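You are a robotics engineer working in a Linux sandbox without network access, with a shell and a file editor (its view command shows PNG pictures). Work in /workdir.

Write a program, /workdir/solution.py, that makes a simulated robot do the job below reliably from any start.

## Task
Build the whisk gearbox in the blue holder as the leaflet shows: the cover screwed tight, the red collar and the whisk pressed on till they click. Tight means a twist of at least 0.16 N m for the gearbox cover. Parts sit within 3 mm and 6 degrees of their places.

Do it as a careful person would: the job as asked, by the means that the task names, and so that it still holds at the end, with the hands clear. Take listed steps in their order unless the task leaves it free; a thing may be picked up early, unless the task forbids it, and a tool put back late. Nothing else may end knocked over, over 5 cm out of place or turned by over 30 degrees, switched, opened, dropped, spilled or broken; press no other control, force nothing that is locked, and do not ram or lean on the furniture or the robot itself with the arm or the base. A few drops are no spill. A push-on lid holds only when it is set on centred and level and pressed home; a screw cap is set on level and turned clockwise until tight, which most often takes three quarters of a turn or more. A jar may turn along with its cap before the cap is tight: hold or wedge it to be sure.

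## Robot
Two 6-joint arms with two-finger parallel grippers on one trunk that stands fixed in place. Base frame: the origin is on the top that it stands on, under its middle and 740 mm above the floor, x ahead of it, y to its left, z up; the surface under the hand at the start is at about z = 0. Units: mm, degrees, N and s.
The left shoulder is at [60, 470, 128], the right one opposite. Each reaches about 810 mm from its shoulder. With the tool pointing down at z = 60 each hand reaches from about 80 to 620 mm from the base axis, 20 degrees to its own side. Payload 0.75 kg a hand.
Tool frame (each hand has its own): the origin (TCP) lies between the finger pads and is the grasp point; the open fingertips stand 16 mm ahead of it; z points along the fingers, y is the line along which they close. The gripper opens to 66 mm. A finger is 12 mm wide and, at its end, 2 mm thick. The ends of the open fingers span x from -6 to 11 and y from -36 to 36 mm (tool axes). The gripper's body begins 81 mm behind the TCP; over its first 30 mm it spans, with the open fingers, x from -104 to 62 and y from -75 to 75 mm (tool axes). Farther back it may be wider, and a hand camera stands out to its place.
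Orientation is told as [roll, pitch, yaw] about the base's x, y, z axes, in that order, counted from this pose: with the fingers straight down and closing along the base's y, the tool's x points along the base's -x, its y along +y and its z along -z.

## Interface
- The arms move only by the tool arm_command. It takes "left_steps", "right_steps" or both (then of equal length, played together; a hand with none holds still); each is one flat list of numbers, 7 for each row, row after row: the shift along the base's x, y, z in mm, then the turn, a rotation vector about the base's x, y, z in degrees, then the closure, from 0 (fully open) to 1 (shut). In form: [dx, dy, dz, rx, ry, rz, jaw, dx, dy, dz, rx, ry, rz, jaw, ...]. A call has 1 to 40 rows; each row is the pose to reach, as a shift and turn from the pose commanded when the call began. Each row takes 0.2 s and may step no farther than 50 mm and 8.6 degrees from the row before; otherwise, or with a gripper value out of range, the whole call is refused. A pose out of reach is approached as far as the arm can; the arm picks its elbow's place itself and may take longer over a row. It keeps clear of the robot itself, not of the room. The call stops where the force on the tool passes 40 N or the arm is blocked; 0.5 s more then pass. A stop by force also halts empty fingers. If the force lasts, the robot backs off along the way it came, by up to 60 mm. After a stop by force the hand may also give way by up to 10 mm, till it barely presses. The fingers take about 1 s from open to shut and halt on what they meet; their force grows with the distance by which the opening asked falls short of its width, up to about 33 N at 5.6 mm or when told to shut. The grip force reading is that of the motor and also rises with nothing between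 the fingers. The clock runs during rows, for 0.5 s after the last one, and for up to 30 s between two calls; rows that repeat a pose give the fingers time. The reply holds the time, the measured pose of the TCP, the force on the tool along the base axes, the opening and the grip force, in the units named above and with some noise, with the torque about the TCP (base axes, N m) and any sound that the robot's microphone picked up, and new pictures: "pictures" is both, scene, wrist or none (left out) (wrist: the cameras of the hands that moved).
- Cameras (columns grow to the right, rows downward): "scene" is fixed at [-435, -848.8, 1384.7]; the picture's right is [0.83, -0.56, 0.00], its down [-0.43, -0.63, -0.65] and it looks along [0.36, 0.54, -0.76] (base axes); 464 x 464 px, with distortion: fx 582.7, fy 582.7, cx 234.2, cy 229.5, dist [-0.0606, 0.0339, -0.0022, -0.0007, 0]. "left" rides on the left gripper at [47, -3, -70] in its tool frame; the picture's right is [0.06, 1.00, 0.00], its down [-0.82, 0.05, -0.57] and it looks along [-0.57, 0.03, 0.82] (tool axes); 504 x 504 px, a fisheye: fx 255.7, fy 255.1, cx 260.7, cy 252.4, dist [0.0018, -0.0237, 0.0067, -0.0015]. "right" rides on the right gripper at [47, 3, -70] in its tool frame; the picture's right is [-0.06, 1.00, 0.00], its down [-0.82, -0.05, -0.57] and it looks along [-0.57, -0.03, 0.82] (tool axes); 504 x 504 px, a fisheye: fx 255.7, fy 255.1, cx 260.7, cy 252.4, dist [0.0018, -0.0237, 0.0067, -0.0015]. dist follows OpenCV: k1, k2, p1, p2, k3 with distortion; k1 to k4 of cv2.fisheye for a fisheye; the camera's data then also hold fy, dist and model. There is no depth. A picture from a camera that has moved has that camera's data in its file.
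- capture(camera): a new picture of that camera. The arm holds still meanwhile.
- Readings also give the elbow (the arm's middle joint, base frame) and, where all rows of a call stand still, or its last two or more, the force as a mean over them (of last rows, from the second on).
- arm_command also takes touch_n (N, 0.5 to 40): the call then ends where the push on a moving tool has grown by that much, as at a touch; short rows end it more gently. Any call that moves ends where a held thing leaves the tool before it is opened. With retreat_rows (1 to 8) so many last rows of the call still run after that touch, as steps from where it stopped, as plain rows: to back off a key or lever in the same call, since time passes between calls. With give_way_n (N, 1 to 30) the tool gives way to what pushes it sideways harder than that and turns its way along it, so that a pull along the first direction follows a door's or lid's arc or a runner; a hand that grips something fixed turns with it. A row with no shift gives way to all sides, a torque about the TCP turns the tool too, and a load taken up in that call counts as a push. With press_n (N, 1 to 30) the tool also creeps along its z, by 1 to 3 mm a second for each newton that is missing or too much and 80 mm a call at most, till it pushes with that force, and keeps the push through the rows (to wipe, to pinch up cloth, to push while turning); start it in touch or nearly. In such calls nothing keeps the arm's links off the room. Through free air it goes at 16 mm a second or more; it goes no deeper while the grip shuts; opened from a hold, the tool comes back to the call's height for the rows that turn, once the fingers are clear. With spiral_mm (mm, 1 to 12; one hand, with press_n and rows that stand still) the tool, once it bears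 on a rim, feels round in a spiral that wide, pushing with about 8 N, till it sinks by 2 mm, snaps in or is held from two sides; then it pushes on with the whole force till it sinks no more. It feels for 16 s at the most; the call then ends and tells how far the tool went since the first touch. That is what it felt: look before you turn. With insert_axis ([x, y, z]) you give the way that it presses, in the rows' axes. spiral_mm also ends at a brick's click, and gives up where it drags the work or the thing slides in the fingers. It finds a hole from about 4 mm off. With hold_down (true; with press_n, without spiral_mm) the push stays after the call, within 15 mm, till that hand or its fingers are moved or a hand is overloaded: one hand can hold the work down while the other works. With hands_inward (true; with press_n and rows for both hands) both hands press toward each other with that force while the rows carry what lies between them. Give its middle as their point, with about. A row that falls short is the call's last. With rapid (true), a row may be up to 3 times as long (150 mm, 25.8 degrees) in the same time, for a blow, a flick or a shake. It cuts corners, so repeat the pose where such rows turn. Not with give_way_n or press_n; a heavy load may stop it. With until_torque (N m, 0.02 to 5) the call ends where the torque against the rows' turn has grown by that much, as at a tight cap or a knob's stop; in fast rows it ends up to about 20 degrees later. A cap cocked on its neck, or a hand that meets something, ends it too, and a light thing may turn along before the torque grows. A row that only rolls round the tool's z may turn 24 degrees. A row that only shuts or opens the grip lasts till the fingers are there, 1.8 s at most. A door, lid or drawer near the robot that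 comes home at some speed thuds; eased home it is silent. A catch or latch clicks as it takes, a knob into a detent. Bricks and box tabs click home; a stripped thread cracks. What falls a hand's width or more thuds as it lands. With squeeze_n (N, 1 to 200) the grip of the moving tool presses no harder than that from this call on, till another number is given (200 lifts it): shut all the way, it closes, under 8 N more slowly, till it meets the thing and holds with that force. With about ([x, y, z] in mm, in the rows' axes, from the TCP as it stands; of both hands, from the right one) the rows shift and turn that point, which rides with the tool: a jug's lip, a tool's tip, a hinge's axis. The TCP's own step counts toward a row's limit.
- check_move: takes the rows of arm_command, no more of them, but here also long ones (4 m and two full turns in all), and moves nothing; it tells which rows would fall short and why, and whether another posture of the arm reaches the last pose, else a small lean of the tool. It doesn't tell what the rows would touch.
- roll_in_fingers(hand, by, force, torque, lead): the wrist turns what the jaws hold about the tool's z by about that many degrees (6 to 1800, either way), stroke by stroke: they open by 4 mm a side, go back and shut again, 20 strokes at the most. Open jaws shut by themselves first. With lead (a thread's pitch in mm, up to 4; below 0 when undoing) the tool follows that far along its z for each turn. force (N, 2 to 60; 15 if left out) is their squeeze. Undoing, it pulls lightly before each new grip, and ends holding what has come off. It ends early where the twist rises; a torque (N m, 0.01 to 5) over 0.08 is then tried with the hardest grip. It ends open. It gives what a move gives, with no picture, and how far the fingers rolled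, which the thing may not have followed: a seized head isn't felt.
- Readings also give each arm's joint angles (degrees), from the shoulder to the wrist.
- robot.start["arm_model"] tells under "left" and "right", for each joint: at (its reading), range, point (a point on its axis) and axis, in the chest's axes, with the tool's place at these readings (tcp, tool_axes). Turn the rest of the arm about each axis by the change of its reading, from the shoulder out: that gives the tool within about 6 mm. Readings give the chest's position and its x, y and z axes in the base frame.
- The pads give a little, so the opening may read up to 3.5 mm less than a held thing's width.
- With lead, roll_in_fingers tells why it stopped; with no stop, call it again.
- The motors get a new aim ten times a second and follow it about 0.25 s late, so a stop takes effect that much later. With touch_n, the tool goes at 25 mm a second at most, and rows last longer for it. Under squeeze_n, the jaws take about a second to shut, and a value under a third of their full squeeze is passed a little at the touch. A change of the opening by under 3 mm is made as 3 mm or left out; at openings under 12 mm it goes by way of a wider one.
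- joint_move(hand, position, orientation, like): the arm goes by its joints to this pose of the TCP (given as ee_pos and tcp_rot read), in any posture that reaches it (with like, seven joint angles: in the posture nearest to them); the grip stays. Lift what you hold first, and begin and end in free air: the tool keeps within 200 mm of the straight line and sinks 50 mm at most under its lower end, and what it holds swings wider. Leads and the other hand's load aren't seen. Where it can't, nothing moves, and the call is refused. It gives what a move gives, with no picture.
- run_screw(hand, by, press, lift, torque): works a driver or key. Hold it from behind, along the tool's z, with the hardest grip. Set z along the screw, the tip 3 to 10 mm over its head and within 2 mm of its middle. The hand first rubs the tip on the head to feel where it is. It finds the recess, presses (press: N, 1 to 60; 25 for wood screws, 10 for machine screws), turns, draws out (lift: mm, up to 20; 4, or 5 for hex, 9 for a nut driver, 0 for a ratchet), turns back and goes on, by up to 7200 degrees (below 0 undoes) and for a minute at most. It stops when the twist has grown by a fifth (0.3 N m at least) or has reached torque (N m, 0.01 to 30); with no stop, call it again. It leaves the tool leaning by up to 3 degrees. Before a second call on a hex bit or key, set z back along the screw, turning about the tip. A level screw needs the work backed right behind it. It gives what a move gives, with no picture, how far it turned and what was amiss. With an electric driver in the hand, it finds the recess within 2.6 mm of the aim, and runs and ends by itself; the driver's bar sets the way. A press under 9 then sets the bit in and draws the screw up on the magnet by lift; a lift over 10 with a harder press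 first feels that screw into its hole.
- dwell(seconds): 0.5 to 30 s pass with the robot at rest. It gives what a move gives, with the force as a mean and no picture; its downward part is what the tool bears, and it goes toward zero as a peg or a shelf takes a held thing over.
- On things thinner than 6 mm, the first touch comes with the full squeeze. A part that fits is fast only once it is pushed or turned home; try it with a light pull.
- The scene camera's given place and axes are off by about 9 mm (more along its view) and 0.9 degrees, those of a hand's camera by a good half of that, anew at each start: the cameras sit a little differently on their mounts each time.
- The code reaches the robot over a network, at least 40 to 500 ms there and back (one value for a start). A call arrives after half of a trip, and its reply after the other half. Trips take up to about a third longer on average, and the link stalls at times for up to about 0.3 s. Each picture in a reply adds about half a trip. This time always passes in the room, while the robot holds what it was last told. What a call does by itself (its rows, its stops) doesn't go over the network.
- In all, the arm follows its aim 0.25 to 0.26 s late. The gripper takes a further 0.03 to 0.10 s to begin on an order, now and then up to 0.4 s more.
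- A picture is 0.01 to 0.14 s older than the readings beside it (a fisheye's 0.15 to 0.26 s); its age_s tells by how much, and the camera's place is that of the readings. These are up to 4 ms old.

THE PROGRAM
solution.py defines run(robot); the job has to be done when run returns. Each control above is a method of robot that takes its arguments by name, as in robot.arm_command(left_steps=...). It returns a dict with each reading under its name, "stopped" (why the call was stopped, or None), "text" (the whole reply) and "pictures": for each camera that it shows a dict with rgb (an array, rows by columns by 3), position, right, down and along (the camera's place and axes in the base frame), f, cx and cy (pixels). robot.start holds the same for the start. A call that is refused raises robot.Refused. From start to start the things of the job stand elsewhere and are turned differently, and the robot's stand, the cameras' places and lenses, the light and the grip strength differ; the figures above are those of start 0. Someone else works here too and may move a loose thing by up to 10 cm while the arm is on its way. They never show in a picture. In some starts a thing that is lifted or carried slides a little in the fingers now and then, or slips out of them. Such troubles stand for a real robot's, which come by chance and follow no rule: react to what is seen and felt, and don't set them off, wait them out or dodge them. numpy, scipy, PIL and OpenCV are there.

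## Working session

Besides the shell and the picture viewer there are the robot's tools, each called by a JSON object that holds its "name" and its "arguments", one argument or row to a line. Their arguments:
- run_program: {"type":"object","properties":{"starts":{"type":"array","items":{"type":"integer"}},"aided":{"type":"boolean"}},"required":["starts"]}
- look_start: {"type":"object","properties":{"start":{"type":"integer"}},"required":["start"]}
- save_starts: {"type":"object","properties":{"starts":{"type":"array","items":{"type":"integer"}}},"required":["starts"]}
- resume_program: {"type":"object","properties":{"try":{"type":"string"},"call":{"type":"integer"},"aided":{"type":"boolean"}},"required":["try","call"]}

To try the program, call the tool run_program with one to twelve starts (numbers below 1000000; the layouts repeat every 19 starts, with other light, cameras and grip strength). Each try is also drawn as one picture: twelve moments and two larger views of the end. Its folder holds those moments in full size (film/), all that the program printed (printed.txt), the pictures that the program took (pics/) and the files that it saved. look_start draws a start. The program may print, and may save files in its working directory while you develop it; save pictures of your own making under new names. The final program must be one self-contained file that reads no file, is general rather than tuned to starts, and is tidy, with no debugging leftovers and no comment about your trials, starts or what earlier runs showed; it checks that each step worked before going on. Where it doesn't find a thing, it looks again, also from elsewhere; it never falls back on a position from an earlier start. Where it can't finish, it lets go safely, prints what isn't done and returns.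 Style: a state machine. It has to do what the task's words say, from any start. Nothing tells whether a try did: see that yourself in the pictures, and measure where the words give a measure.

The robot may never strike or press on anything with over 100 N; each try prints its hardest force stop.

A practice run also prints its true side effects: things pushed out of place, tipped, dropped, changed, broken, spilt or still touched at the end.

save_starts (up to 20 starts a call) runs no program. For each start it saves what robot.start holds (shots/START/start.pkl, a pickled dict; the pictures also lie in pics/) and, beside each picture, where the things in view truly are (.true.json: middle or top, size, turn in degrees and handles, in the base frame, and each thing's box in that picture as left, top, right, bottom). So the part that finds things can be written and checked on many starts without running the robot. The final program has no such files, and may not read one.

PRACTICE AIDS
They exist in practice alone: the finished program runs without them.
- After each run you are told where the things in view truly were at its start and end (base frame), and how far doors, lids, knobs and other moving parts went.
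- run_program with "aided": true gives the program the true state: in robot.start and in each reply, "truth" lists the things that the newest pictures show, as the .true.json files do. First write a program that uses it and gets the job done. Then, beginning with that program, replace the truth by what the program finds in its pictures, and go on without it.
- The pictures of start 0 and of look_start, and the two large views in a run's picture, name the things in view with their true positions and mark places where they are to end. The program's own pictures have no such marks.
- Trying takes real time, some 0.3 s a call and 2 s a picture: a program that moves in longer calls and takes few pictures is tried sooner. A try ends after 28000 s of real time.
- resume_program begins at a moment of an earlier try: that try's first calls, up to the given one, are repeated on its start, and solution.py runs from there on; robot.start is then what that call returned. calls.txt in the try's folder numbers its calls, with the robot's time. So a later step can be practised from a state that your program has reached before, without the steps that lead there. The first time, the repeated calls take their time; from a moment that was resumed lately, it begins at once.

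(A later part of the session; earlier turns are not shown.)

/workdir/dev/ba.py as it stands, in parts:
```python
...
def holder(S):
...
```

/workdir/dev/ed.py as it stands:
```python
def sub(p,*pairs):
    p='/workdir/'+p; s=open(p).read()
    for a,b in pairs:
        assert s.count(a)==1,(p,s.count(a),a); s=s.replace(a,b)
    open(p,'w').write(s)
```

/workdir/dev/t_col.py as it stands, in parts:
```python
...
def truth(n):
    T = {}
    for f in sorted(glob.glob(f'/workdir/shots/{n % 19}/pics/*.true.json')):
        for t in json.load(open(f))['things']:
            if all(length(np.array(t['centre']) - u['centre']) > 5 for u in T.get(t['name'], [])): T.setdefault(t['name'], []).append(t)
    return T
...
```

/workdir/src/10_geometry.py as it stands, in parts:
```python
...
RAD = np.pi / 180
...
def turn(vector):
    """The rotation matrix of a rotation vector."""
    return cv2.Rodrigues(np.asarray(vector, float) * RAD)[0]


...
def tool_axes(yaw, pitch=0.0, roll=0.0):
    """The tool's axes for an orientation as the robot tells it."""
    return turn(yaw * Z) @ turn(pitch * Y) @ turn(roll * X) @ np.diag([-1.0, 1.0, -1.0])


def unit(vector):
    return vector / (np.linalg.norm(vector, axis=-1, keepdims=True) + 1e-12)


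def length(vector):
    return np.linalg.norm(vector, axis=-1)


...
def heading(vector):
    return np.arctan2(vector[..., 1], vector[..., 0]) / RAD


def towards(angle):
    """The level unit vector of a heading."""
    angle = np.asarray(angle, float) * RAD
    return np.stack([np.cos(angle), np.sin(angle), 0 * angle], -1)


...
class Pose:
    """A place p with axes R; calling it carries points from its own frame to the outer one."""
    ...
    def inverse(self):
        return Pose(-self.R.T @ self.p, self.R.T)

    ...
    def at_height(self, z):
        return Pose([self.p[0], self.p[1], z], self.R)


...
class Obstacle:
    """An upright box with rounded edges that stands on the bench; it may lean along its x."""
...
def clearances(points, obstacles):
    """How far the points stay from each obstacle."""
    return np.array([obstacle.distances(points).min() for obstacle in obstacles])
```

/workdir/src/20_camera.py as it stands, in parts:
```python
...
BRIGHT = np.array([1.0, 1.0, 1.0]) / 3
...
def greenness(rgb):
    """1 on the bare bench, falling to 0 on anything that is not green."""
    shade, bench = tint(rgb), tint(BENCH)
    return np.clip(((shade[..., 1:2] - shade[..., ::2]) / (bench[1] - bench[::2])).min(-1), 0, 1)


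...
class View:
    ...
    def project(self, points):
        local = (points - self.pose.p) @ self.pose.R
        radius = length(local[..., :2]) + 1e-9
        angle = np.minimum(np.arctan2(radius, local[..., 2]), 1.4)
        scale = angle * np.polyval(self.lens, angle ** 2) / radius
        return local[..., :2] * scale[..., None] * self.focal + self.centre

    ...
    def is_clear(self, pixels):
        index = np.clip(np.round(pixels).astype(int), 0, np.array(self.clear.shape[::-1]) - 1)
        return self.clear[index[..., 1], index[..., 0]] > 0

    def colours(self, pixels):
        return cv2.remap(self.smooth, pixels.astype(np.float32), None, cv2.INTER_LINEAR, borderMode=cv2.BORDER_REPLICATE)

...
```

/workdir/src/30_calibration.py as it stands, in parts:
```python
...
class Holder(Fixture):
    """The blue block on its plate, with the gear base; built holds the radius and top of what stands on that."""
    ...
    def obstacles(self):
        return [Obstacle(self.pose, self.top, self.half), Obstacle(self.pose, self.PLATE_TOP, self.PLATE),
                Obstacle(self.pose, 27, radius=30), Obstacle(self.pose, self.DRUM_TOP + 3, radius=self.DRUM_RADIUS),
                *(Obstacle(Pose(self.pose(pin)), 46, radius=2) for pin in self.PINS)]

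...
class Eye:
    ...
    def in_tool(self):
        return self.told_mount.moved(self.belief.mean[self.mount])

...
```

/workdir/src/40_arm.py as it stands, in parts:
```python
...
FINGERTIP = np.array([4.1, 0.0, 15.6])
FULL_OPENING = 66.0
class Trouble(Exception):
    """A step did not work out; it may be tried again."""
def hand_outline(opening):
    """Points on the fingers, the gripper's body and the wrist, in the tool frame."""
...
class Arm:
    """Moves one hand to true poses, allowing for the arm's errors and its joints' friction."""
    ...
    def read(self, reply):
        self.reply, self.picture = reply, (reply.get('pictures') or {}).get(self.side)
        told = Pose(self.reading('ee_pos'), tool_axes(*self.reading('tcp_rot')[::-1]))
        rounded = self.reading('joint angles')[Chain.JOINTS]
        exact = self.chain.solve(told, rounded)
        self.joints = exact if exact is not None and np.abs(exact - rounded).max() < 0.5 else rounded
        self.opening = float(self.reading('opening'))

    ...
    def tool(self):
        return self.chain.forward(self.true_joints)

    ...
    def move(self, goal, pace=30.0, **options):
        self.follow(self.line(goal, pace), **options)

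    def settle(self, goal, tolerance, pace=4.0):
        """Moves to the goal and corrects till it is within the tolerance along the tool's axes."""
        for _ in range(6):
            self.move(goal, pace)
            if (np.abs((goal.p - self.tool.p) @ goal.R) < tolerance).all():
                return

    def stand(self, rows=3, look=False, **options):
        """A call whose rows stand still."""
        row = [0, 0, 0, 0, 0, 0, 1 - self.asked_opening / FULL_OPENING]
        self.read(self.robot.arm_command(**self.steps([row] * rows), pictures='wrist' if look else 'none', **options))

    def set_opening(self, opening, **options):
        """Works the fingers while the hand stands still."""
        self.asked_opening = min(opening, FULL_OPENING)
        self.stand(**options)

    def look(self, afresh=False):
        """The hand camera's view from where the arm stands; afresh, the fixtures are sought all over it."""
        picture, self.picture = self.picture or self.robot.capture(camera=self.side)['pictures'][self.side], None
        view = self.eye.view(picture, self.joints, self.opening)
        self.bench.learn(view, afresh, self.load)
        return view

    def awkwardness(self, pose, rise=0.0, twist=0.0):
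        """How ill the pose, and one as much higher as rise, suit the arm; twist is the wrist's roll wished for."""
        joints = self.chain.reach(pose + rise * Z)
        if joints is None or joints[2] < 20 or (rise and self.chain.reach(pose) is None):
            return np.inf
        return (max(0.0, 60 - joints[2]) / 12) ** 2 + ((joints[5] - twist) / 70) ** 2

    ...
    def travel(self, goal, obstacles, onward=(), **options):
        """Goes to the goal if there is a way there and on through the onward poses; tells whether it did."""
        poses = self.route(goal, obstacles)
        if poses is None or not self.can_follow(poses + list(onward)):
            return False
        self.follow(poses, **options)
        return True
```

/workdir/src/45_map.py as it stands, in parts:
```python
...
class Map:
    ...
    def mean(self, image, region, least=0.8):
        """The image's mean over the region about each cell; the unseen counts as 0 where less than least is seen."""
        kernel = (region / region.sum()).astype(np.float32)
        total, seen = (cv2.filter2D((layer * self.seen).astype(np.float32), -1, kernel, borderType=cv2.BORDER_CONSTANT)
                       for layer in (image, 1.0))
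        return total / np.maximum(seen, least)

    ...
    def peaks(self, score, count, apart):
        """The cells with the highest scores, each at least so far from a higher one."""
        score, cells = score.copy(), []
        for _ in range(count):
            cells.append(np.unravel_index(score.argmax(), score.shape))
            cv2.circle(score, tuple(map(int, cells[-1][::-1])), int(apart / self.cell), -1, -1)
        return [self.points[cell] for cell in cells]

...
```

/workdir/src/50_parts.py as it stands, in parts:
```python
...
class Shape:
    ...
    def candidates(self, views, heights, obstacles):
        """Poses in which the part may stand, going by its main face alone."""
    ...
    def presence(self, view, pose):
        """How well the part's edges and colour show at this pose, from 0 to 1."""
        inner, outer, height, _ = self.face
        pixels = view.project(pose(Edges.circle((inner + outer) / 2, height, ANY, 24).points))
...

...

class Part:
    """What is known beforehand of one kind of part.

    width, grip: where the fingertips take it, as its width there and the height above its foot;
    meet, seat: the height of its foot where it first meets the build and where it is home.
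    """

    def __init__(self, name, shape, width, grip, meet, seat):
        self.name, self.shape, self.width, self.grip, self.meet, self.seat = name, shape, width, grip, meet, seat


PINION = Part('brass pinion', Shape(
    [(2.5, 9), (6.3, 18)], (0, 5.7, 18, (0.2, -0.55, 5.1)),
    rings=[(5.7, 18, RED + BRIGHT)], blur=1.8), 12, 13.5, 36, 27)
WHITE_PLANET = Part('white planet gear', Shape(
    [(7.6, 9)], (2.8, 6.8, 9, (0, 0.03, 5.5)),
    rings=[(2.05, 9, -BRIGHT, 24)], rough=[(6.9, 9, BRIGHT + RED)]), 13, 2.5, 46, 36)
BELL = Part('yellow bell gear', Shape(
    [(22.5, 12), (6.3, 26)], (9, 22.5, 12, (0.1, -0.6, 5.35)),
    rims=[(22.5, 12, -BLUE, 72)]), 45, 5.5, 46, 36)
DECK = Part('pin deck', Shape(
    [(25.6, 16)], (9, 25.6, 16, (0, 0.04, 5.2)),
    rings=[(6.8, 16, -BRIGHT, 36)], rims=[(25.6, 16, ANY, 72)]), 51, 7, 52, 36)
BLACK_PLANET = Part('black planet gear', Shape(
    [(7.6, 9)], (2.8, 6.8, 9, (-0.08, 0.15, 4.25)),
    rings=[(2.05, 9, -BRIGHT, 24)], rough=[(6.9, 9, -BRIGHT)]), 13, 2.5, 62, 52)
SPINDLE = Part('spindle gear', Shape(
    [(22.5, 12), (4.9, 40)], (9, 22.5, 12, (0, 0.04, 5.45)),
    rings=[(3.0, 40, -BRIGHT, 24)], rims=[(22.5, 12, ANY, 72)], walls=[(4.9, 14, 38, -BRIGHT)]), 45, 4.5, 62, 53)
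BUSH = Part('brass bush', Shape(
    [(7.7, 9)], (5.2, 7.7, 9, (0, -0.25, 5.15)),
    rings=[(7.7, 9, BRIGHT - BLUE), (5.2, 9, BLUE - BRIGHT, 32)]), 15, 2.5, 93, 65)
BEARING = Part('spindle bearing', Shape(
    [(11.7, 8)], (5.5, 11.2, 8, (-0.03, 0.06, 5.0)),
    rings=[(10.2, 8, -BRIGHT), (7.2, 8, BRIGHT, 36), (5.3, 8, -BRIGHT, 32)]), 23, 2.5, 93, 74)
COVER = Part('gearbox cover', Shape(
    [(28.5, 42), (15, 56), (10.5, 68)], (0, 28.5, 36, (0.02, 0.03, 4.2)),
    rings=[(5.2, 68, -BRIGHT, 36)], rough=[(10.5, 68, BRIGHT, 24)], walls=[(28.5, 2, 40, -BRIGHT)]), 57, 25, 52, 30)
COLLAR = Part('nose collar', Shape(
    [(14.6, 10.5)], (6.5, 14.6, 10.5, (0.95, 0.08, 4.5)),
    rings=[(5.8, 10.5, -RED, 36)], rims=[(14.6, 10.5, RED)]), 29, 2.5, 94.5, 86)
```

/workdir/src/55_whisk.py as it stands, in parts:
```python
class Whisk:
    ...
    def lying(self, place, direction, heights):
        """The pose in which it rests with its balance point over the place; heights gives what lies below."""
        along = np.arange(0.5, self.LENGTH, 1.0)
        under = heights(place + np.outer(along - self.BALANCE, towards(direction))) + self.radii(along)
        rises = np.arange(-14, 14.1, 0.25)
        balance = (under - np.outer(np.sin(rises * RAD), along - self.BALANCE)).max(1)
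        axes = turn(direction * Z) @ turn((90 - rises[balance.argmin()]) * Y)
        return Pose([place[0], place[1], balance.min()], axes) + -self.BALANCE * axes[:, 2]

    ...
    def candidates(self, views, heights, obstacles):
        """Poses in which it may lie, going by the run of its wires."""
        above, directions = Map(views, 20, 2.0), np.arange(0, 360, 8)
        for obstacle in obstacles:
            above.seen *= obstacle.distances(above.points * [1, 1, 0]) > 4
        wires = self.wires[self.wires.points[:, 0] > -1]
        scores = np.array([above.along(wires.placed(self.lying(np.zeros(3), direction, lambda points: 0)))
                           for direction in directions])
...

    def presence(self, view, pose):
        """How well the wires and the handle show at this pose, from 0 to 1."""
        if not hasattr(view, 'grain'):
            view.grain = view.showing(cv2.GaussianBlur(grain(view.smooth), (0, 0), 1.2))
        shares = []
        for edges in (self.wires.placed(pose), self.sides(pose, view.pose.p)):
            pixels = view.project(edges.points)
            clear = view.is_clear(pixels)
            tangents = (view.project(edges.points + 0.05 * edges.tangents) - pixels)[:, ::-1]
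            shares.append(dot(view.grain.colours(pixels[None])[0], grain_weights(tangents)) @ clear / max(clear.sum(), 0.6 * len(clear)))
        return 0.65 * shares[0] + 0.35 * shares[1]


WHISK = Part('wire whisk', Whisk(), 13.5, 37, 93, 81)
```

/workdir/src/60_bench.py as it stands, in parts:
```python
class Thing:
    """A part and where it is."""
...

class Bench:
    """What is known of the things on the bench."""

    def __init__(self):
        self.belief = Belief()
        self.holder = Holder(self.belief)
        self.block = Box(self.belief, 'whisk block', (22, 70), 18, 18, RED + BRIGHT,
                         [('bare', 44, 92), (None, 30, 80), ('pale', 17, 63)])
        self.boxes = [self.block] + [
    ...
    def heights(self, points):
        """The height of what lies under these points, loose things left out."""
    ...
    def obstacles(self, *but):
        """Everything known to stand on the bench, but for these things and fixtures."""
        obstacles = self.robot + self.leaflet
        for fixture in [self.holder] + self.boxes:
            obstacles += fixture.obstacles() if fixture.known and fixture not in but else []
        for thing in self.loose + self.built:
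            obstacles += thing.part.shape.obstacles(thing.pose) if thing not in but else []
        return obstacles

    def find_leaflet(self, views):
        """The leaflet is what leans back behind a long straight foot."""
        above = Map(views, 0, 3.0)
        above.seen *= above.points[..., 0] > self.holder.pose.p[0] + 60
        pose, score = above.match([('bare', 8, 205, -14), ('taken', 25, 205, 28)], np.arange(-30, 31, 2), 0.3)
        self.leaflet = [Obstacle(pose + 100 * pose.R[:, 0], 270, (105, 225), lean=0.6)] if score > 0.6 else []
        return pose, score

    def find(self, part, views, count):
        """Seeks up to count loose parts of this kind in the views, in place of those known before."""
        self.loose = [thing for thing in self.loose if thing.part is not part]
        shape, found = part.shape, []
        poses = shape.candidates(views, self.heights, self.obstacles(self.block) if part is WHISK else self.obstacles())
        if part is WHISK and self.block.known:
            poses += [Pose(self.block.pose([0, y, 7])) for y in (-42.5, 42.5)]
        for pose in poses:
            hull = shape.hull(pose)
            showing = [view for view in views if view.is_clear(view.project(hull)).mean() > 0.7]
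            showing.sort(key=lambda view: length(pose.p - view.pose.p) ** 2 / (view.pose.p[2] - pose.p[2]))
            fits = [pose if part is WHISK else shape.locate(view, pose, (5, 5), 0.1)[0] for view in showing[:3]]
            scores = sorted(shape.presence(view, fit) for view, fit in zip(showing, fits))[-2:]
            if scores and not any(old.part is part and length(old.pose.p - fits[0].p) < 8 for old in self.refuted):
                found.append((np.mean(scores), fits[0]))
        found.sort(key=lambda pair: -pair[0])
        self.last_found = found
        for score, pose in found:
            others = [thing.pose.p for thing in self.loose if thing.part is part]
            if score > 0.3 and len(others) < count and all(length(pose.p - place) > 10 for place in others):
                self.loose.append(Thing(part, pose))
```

View /workdir/v/a.png

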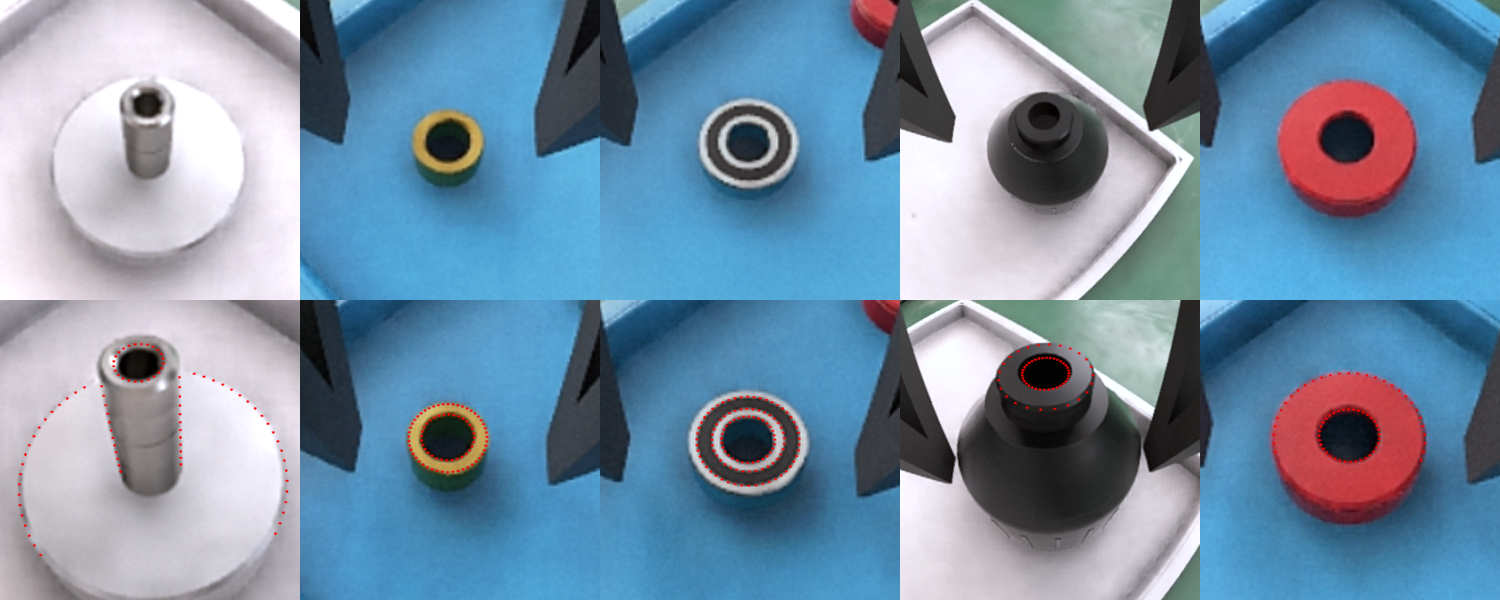

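```bash
cd /workdir; python - <<'E'
import sys; sys.path.insert(0,'dev')
from ed import sub
sub('src/50_parts.py',
("""    [(28.5, 42), (15, 56), (10.5, 68)], (0, 28.5, 36, (0.02, 0.03, 4.2)),
    rings=[(5.2, 68, -BRIGHT, 36)], rough=[(10.5, 68, BRIGHT, 24)], walls=[(28.5, 2, 40, -BRIGHT)]), 57, 25, 52, 30)""",
"""    [(28.5, 42), (22, 49), (15, 56), (10.5, 68)], (0, 28.5, 42, (0.02, 0.03, 4.1)),
    rings=[(5.2, 68, -3 * BRIGHT, 36)], rims=[(28.5, 42, -BRIGHT, 72)]), 21, 58.5, 52, 30)"""),
("(5.2, 7.7, 9, (0, -0.25, 5.15))","(5.2, 7.7, 9, (0.08, -0.38, 5.15))"),("(-0.03, 0.06, 5.0)","(-0.02, 0.05, 4.7)"),
("rings=[(2.05, 9, -BRIGHT, 24)], rough=[(6.9, 9, -BRIGHT)])","rings=[(2.05, 9, -2.5 * BRIGHT, 24)], rough=[(6.9, 9, -BRIGHT)])"),
("12, 13.5, 36, 27)","12, 14, 36, 27, release=31.5)"),
('''    meet, seat: the height of its foot where it first meets the build and where it is home.
    """

    def __init__(self, name, shape, width, grip, meet, seat):
        self.name, self.shape, self.width, self.grip, self.meet, self.seat = name, shape, width, grip, meet, seat
''','''    meet, seat, release: the height of its foot where it first meets the build, where it is home and where it is let go;
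    leans: the angles between its axis and the fingers at which it can be held; depth: how far the fingertips pass the grip.
    """

    def __init__(self, name, shape, width, grip, meet, seat, release=None, leans=(0, 12, 24), depth=0):
        self.name, self.shape, self.width, self.grip, self.meet, self.seat = name, shape, width, grip, meet, seat
        self.release, self.leans, self.depth = release or seat, leans, depth

    def held(self, lean):
        """Its pose in the tool frame when it is held at this lean."""
        axes = tool_axes(0, -lean).T
        grip = self.grip + (0 if self.depth else 5 * np.sin(lean * RAD))
        return Pose(FINGERTIP - self.depth * Z - grip * axes[:, 2], axes)
'''),
('''class Part:''','''def pin_heading(view, pose):
    """The heading, in the deck's frame and within 60 degrees, of one of its three pins."""
    angles = np.arange(-60, 60, 1.0)
    posts = Holder.PINS[0, 0] * towards(angles[:, None] + [0, 120, 240])[:, :, None] + np.outer(np.arange(17.5, 26.1, 1), Z)
    pixels = view.project(pose(posts.reshape(len(angles), -1, 3)))
    shade = np.log(view.colours(pixels).mean(-1) + 8)
    unlike = np.minimum(np.abs(shade - np.median(shade, 0)), 0.3) * view.is_clear(pixels)
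    score = np.convolve(np.tile(unlike.mean(1), 3), np.hanning(23), 'same')[120:240]
    return angles[score.argmax()]


class Part:'''))
sub('src/55_whisk.py',("13.5, 37, 93, 81)","13.5, 37, 93, 81, leans=(62, 70, 78), depth=5)"),
('''        return [self.lying(place, directions[scores[:, (above.points == place).all(-1)].argmax()], heights)
                for place in above.peaks(scores.max(0), 6, 20)]
''','''        poses = []
        for place in above.peaks(scores.max(0), 4, 25):
            direction = directions[scores[:, (above.points == place).all(-1)].argmax()]
            poses += [self.lying(place, direction, heights), self.lying(place + 80 * towards(direction), direction + 180, heights)]
        return poses

    def climb(self, views, pose, heights, step):
        """The lying pose near this one in which it shows best."""
        def rate(guess):
            return sum(self.presence(view, self.lying(guess, guess[2], heights)) for view in views)

        best = np.r_[pose(self.BALANCE * Z)[:2], heading(pose.R[:, 2])]
        score = rate(best)
        while step > 0.4:
            along, across = towards([best[2], best[2] + 90])
            ways = np.array([2 * along, across, Z - 0.8 * across, Z + 0.5 * across])
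            guesses = best + step * np.vstack([ways, -ways])
            scores = [rate(guess) for guess in guesses]
            if max(scores) > score + 1e-3:
                best, score = guesses[np.argmax(scores)], max(scores)
            else:
                step /= 2
        return self.lying(best, best[2], heights)
'''),
("under = heights(place + np.outer(","under = heights(place * (1 - Z) + np.outer("),
("        return 0.65 * shares[0] + 0.35 * shares[1]\n","""        axis = view.project(pose(np.outer(np.arange(2, self.HANDLE_TOP, 3), Z)))
        return 0.6 * shares[0] + 0.4 * shares[1] - 0.3 * greenness(view.colours(axis[None])).mean()
"""))
s=open('src/60_bench.py').read(); a=s.index('    def find(self, part')
s=s[:a]+'''    def sightings(self, part, views):
        """Poses in which a part of this kind shows in the views, each with how well it shows."""
        shape, found = part.shape, []
        poses = shape.candidates(views, self.heights, self.obstacles(self.block) if part is WHISK else self.obstacles())
        if part is WHISK and self.block.known:
            poses += [Pose(self.block.pose([0, y, 7])) for y in (-42.5, 42.5)]
        for pose in poses:
            hull = shape.hull(pose)
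            showing = [view for view in views if view.is_clear(view.project(hull)).mean() > 0.7]
            showing = sorted(showing, key=lambda view: length(pose.p - view.pose.p) ** 2 / view.pose.p[2])[:3]
            if part is not WHISK:
                fits = [shape.locate(view, pose, (5, 5), 0.1)[0] for view in showing]
            else:
                fits = [pose if is_upright(pose) else shape.climb(showing[:2], pose, self.heights, 4)] * len(showing)
            scores = sorted(shape.presence(view, fit) for view, fit in zip(showing, fits))[-2:]
            if scores and not any(old.part is part and length(old.pose.p - fits[0].p) < 8 for old in self.refuted):
                found.append((np.mean(scores), Thing(part, fits[0])))
        return found

    def find(self, wanted, views):
        """Seeks the wanted parts in the views, in place of those of their kinds that were known."""
        self.loose, wanted = [thing for thing in self.loose if thing.part not in wanted], list(wanted)
        for kinds in ([part for part in PARTS if part is not WHISK], [WHISK]):
            found = [pair for part in kinds if part in wanted for pair in self.sightings(part, views)]
            self.last_found = found
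            for score, thing in sorted(found, key=lambda pair: -pair[0]):
                apart = thing.part is WHISK or all(
                    length((thing.pose.p - other.pose.p)[:2]) > thing.part.shape.radius + other.part.shape.radius - 4
                    for other in self.loose if other.part is not WHISK)
                if score > 0.3 and thing.part in wanted and apart:
                    wanted.remove(thing.part)
                    thing.score = score
                    self.loose.append(thing)
'''
s=s.replace('''class Bench:''','''class Built:
    """A part in the holder; local is its pose in the holder's frame."""

    def __init__(self, part, holder, local):
        self.part, self.holder, self.local = part, holder, local

    @property
    def pose(self):
        return self.holder.pose @ self.local


def is_upright(pose):
    return pose.R[2, 2] > 0.9


class Bench:''')
s=s.replace('''            obstacles += thing.part.shape.obstacles(thing.pose) if thing not in but else []
''','''            obstacles += thing.part.shape.obstacles(thing.pose) if thing not in but else []
            if thing.part is DECK and thing in self.built:
                obstacles += [Obstacle(Pose(pin), BLACK_PLANET.meet, radius=2) for pin in thing.pose(Holder.PINS)]
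''').replace("        return pose, score\n","")
open('src/60_bench.py','w').write(s)
sub('src/30_calibration.py',("self.DRUM_TOP + 3, radius=","self.DRUM_TOP, radius="))
E
cat >> src/55_whisk.py <<'E'

# The leaflet's steps: each part, and the pin that it goes on if it does not go on the axis.
STEPS = [(PINION, None), (WHITE_PLANET, 0), (WHITE_PLANET, 1), (WHITE_PLANET, 2), (BELL, None), (DECK, None),
         (BLACK_PLANET, 0), (BLACK_PLANET, 1), (BLACK_PLANET, 2), (SPINDLE, None), (BUSH, None), (BEARING, None),
         (COVER, None), (COLLAR, None), (WHISK, None)]
PARTS = list(dict.fromkeys(part for part, _ in STEPS))
E
cat > src/70_build.py <<'E'
# ---------------------------------------------------------------- the state machine

SPINS = np.arange(-180, 180, 15)


def spun(pose, angle):
    """The pose turned about its own z."""
    return Pose(pose.p, pose.R @ turn(angle * Z))


def back(tool, distance):
    """The tool's pose drawn back along the fingers."""
    return tool + -distance * tool.R[:, 2]


def crowding(points, obstacles):
    """The cost of coming so near to the obstacles and the bench."""
    room = np.r_[clearances(points, obstacles), points[:, 2].min()]
    return (60 / (room + 0.5) ** 2).sum() if room.min() > -0.3 else np.inf


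class Build:
    """Each state does one thing, checks it and returns the next state, or raises Trouble."""

    def __init__(self, robot):
        self.robot, self.bench = robot, Bench()
        self.arms = [Arm(robot, side, self.bench) for side in ('left', 'right')]
        self.arm = self.thing = self.held = None
        self.troubles = 0

    def run(self):
        state = self.survey
        while state:
            try:
                state = state()
            except Trouble as trouble:
                state = self.recover(trouble)

    @property
    def part(self):
        return STEPS[len(self.bench.built)][0]

    def target(self, height):
        """The pose of the present part at this height over its place."""
        pin, frame = STEPS[len(self.bench.built)][1], self.bench.holder.pose
        carriers = {BLACK_PLANET: DECK, BUSH: SPINDLE, BEARING: SPINDLE, COLLAR: COVER, WHISK: COVER}
        for thing in self.bench.built:
            if thing.part is carriers.get(self.part):
                frame = thing.pose
        return Pose(frame.p if pin is None else frame(Holder.PINS[pin]), frame.R).at_height(height)

    def take_turn(self, arm):
        """Makes this the working arm and sends the other home."""
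        self.arm = arm
        for other in self.arms:
            if other is not arm and length(other.tool.p - other.home.p) > 60:
                self.go_home(other)

    def go_home(self, arm):
        if not arm.travel(arm.home, self.bench.obstacles()):
            raise Trouble('an arm finds no way home')

    def go_to_best(self, options, obstacles, **travel):
        """Goes to the cheapest of the options (cost, arm, goal, onward poses, ...) that can be reached."""
        for option in sorted((option for option in options if option[0] < np.inf), key=lambda option: option[0])[:12]:
            _, arm, goal, onward, *_ = option
            self.take_turn(arm)
            if arm.travel(goal, obstacles, onward, look=True, **travel):
                return option
        raise Trouble('no arm can get there')

    def view_of(self, place, distance, arms, twist=0.0):
        """Looks at the place from above and between the fingers."""
        obstacles, outline, options = self.bench.obstacles(), hand_outline(FULL_OPENING), []
        for arm in arms:
            sight = arm.eye.in_tool().p + distance * unit(Z - 0.4 * X)
            for axes, lean in ((tool_axes(yaw, -lean), lean) for yaw in SPINS[::2] for lean in (0, 15, 30)):
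                pose = Pose(place - axes @ sight, axes)
                cost = arm.awkwardness(pose, 0, twist * arm.sign) + (lean / 15) ** 2
                options.append((cost + crowding(pose(outline) - 15 * Z, obstacles), arm, pose, []))
        return self.go_to_best(options, obstacles)[1].look(afresh=True)

    # -------------------------------------------------------- finding

    def survey(self):
        """Looks over the bench, finds the fixtures and the parts, and calibrates both arms at the holder."""
        bench, views = self.bench, [arm.look(afresh=True) for arm in self.arms]
        for x, pitch in ((330, 0), (200, 20)):
            for arm in self.arms:
                if arm.travel(Pose([x, 220 * arm.sign, 230], tool_axes(0, pitch)), bench.robot, look=True):
                    views.append(arm.look(afresh=True))
        if not bench.holder.known:
            raise Trouble('the holder is not in sight')
        self.sight(views)
        for arm in self.arms:
            for distance, twist in ((250, -30), (165, 40)):
                views.append(self.view_of(bench.holder.pose([0, 0, 30]), distance, [arm], twist))
        self.sight(views)
        return self.approach

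    def sight(self, views):
        for view in views:
            view.eye.place(view)
        self.bench.find_leaflet(views)
        self.bench.find([part for part, _ in STEPS[len(self.bench.built):]], views)

    def locate(self, view, span):
        """Measures where the loose thing is, and tells whether it shows there."""
        shape, thing = self.part.shape, self.thing
        if self.part is not WHISK:
            pose = shape.locate(view, thing.pose, (span, span), 0.1)[0]
        else:
            pose = thing.pose if is_upright(thing.pose) else shape.climb([view], thing.pose, self.bench.heights, span / 4)
        if self.part is DECK:
            pose = spun(pose, pin_heading(view, pose))
        self.presence = shape.presence(view, pose)
        if self.presence < 0.25:
            return False
        thing.pose = pose
        return True

    # -------------------------------------------------------- taking

    def placings(self, arm, held, spins):
        """The cost of each way of setting the part home, held like this and turned by each of the spins."""
        part, obstacles = self.part, self.bench.obstacles(self.thing)
        outline, rise = hand_outline(part.width + 8), part.meet + 18 - part.release
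        poses = [spun(self.target(part.release), spin) @ held.inverse() for spin in spins]
        return np.array([arm.awkwardness(pose, rise) + crowding(pose(outline), obstacles) for pose in poses])

    def grasps(self, thing):
        """The ways to take the thing so that it can be set home, as options to go to."""
        part, obstacles, options = self.part, self.bench.obstacles(thing), []
        outline = hand_outline(min(part.width + 18, FULL_OPENING))
        for arm in self.arms:
            for lean in part.leans:
                held = part.held(lean)
                placings = self.placings(arm, held, SPINS[::8] + 60 if part is DECK else SPINS)
                if placings.min() == np.inf:
                    continue
                for spin in SPINS:
                    grasp = spun(thing.pose, spin) @ held.inverse()
                    cost = crowding(grasp(outline), obstacles) + (grasp.R[2, 1] / 0.1) ** 2
                    if cost < np.inf:
                        cost += arm.awkwardness(grasp, 60) + ((lean - part.leans[0]) / 10) ** 2
                        cost += self.placings(arm, spun(held, -spin), [0, 120, 240]).min() if part is DECK else placings.min()
                        hover = back(grasp, 45 if part is WHISK else max(28, part.shape.height - part.grip + 12))
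                        options.append((cost, arm, hover, [grasp], thing, spun(held, -spin)))
        return options

    def approach(self):
        """Takes a hand over the next part and looks whether it is still there."""
        things = [thing for thing in self.bench.loose if thing.part is self.part]
        if not things:
            return self.search
        self.thing = min(things, key=lambda thing: length(thing.pose.p - self.bench.holder.pose.p))
        for arm in self.arms:
            arm.asked_opening = min(self.part.width + 18, FULL_OPENING)
        self.held = self.go_to_best(self.grasps(self.thing), self.bench.obstacles())[-1]
        return self.grasp if self.locate(self.arm.look(), 12) else self.search

    def grasp(self):
        """Goes down round the part, shuts the fingers and measures how the part sits in them."""
        arm, part = self.arm, self.part
        arm.move(back(self.thing.pose @ self.held.inverse(), 12), 5, look=True)
        turned = self.thing.pose @ self.held.inverse()
        if not self.locate(arm.look(), 4):
            return self.search
        if is_upright(self.thing.pose):
            self.held = Pose(self.held.p, turned.R.T @ self.thing.pose.R)
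        arm.settle(self.thing.pose @ self.held.inverse(), (1.5, 2.5, 1.2))
        arm.set_opening(0, look=True)
        if not -3.5 < arm.opening - part.width < 2:
            raise Trouble(f'the fingers shut to {arm.opening:.0f} mm')
        self.held = arm.tool.inverse() @ self.thing.pose
        self.held.p[1] = 0
        self.bench.loose.remove(self.thing)
        arm.load = part.shape.hull(self.held)
        self.measure_hold(arm.look(), 0.1)
        return self.carry

    def measure_hold(self, view, slack):
        """Measures where the part sits in the hand."""
        arm, shape = self.arm, self.part.shape
        if arm.opening < self.part.width - 4:
            raise Trouble('the part has left the fingers')
        if self.part is not WHISK:
            pose, self.fit = shape.locate(view, arm.tool @ self.held, (3, 3), slack)
            if self.part is DECK:
                pose = spun(pose, pin_heading(view, pose))
            self.held = arm.tool.inverse() @ pose
        arm.load = shape.hull(self.held)

    # -------------------------------------------------------- setting

    def hand_at(self, height):
        return spun(self.target(height), self.spin) @ self.held.inverse()

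    def miss(self):
        """How far the part's foot is from where it first meets the build."""
        return (self.arm.tool @ self.held).p - self.target(self.part.meet).p

    def carry(self):
        """Takes the part over its place."""
        spins, options = [0, 120, 240] if self.part is DECK else SPINS, []
        for self.spin, cost in zip(spins, self.placings(self.arm, self.held, spins)):
            options.append((cost, self.arm, self.hand_at(self.part.meet + 18), [self.hand_at(self.part.release)], self.spin))
        self.spin = self.go_to_best(options, self.bench.obstacles())[-1]
        self.landings = 0
        return self.aim

    def aim(self):
        """Comes down in ever shorter steps, correcting at each."""
        self.measure_hold(self.arm.look(), 0.3)
        for count in range(6):
            miss = self.miss()
            if miss[2] < 1.5 or (miss[2] < 5 and length(miss[:2]) < 0.8):
                break
            self.arm.move(self.hand_at(self.part.meet + max(0.45 * miss[2], min(3.5, miss[2] - 0.6))), 3, look=count == 0)
            if count == 0:
                self.measure_hold(self.arm.look(), 0.3)
        return self.land

    def land(self):
        """Lowers the part, and tells by the height it gets to whether it went on."""
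        arm, part = self.arm, self.part
        lowest = part.release - (3 if part.release == part.seat else 0.5)
        for height in dict.fromkeys([max(lowest, part.meet - 10), lowest]):
            arm.move(self.hand_at(height), 2, look=True, contact=True)
            arm.look()
            foot = part.meet + self.miss()[2]
            if foot > max(height + 3, part.release) + 2.5 and not (part in (COLLAR, WHISK) and foot < part.meet - 2.5):
                return self.lift_again
        return self.press if part in (COLLAR, WHISK) else self.release

    def lift_again(self):
        self.landings += 1
        if self.landings > 5:
            raise Trouble('the part does not go on')
        self.arm.move(self.hand_at(self.part.meet + 14), 4, look=True)
        return self.aim

    def press(self):
        """Pushes the part home till it clicks."""
        self.arm.stand(12, look=True, press_n=25, insert_axis=[0, 0, -1])
        self.arm.look()
        return self.release

    def release(self):
        """Lets go, draws back and looks whether the part is in its place."""
        arm, part = self.arm, self.part
        arm.move(arm.tool)
        arm.set_opening(part.width + (5 if part is PINION else 9))
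        if arm.opening < part.width + 2:
            raise Trouble('the fingers do not open')
        arm.load = None
        arm.move(back(arm.tool, 45 if part is WHISK else max(30, part.shape.height - part.grip + 15)), 5, look=True)
        view, pose = arm.look(), self.target(part.seat)
        if part is not WHISK:
            pose, self.fit = part.shape.locate(view, pose, (4, 4), 0.1)
            if part is DECK:
                pose = spun(pose, pin_heading(view, pose))
        self.presence = part.shape.presence(view, pose)
        self.bench.add_built(part, pose)
        return self.screw if part is COVER else self.approach if len(self.bench.built) < len(STEPS) else self.finish

    def screw(self):
        raise NotImplementedError

    def search(self):
        raise Trouble('not found')

    def recover(self, trouble):
        print('trouble:', trouble)

    def finish(self):
        for arm in self.arms:
            self.go_home(arm)


def run(robot):
    Build(robot).run()
E
cat >> src/60_bench.py <<'E'

    def add_built(self, part, pose):
        self.built.append(Built(part, self.holder, self.holder.pose.inverse() @ pose))
        aside = length(self.built[-1].local.p[:2])
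        self.holder.built += [(aside + radius, part.seat + top) for radius, top in getattr(part.shape, 'drums', [])]
E
cd dev; cat > t_find.py <<'E'
from t_col import *
import time
S=pickle.load(open('/tmp/s2.pkl','rb')); R={}
for n,(V,b) in S.items():
    T=truth(n); t0=time.time(); b.find_leaflet(V); b.find([p for p,_ in STEPS],V)
    print(n,round(time.time()-t0),len(b.loose),*[f"{t.part.name[:3]}{t.score:.2f}"+('' if min(length(np.array(u['centre'][:2])-t.pose([0,0,69.5*(t.part is WHISK)])[:2]) for u in T[t.part.name])<14 else '!!') for t in b.loose if t.score<.75 or min(length(np.array(u['centre'][:2])-t.pose.p[:2]) for u in T[t.part.name])>14],'| whisk',sorted([(round(float(s),2),int(length(t.pose([0,0,69.5])[:2]-T['wire whisk'][0]['centre'][:2])),int(heading(t.pose.R[:,2]))) for s,t in b.last_found],reverse=True)[:4])
E
python t_find.py
```

```text
0 10 15 pin0.65 wir0.57 | whisk [(0.57, 4, 23), (0.57, 4, 23), (0.55, 3, 25), (0.3, 63, -103)]
1 10 15 bla0.72 spi0.55 wir0.55 | whisk [(0.55, 2, -178), (0.55, 1, -178), (0.55, 1, -179), (0.54, 1, -179)]
2 10 15 spi0.72 wir0.57 | whisk [(0.57, 5, 89), (0.57, 4, 89), (0.43, 28, -100), (0.43, 24, -99)]
3 10 15 bla0.71 wir0.60 | whisk [(0.6, 8, 117), (0.59, 9, 117), (0.59, 8, 116), (0.59, 8, 115)]
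4 10 15 pin0.74 bra0.73 bla0.73 spi0.72 bra0.67 spi0.59 wir0.52 | whisk [(0.52, 6, 16), (0.52, 5, 16), (0.33, 530, 180), (0.32, 527, -179)]
5 10 15 pin0.53 wir0.55 | whisk [(0.55, 7, 136), (0.55, 7, 136), (0.55, 6, 135), (0.39, 5, 143)]
6 10 15 spi0.73 wir0.49 | whisk [(0.49, 3, -31), (0.49, 2, -32), (0.28, 75, 149), (0.28, 23, 149)]
7 11 15 pin0.75 wir0.45 | whisk [(0.45, 9, -82), (0.45, 9, -82), (0.45, 8, -82), (0.45, 8, -82)]
8 10 15 bla0.74 wir0.55 | whisk [(0.55, 2, 77), (0.54, 5, 79), (0.54, 2, 78), (0.54, 1, 78)]
9 10 15 bra0.74 bla0.74 pin0.67 spi0.64 wir0.43 | whisk [(0.43, 10, -29), (0.43, 9, -29), (0.4, 41, 139), (0.32, 625, 180)]
```

```bash
cd /workdir && wc -l src/*.py dev/*.py && cat dev/build.sh dev/hook.py
```

```text
   168 src/10_geometry.py
   181 src/20_camera.py
   238 src/30_calibration.py
   166 src/40_arm.py
    79 src/45_map.py
   145 src/50_parts.py
    92 src/55_whisk.py
   129 src/60_bench.py
   282 src/70_build.py
    73 dev/ba.py
    32 dev/ba2.py
    44 dev/ba3.py
    32 dev/base.py
    32 dev/cam.py
    18 dev/e1.py
    33 dev/e2.py
    26 dev/e3.py
    45 dev/e4.py
    35 dev/e5.py
     5 dev/ed.py
    45 dev/edges.py
    36 dev/fing.py
    28 dev/hook.py
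    33 dev/kin.py
    30 dev/load.py
    26 dev/model.py
    20 dev/plot.py
    37 dev/replay.py
    14 dev/sheet.py
    29 dev/t_cal.py
    31 dev/t_col.py
    26 dev/t_cov.py
    28 dev/t_dim.py
    13 dev/t_dim2.py
     6 dev/t_find.py
    11 dev/t_lay.py
    17 dev/t_map.py
     9 dev/t_mot.py
    21 dev/t_mot2.py
    13 dev/t_mot3.py
    18 dev/t_parts.py
    14 dev/t_tint.py
     4 dev/t_tray.py
    78 dev/x1.py
    24 dev/x2.py
    11 dev/x3.py
  2477 total
#!/bin/bash
# build.sh [extra dev files...] : src/*.py + hooks + extras -> solution.py
cd /workdir; python - "$@" <<'PY'
import sys,glob
parts=[open(f).read().strip('\n') for f in sorted(glob.glob('src/*.py'))]
if len(sys.argv)>1: parts+=[open('dev/'+f+'.py').read().strip('\n') for f in ['hook']+sys.argv[1:]]
open('solution.py','w').write('\n\n\n'.join(parts)+'\n')
PY
python -m py_compile solution.py && wc -l solution.py

# ================= development hooks
import sys, os, pickle, glob, json, traceback
np.set_printoptions(precision=1, suppress=True, linewidth=200)
OUT = open('out.txt', 'w', buffering=1)
def note(*a): print(*a, file=OUT)
class Logged:
    def __init__(s, robot):
        s.r = robot; s.start = robot.start; s.Refused = robot.Refused; s.n = 0; s.f = open('log.pkl', 'wb'); s.truth = {}
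        s.dump(('start', {}, robot.start))
    def dump(s, x): pickle.dump(x, s.f); s.f.flush()
    def __getattr__(s, name):
        fn = getattr(s.r, name)
        def call(**k):
            try: o = fn(**k)
            except s.Refused as e:
                s.n += 1; s.dump((name, k, {'refused': str(e)})); note('REFUSED', name, e); raise
            s.n += 1; s.dump((name, k, o))
            if o.get('truth'): s.truth = o['truth']
            return o
        return call
def start_number(): return int(os.path.basename(os.getcwd()).split('start')[1].split('_')[0])
def layout_truth():
    T = {}
    for f in sorted(glob.glob(f'/workdir/shots/{start_number() % 19}/pics/*.true.json')):
        for t in json.load(open(f))['things']:
            if all(length(np.array(t['centre']) - u['centre']) > 5 for u in T.get(t['name'], [])): T.setdefault(t['name'], []).append(t)
    return T
```

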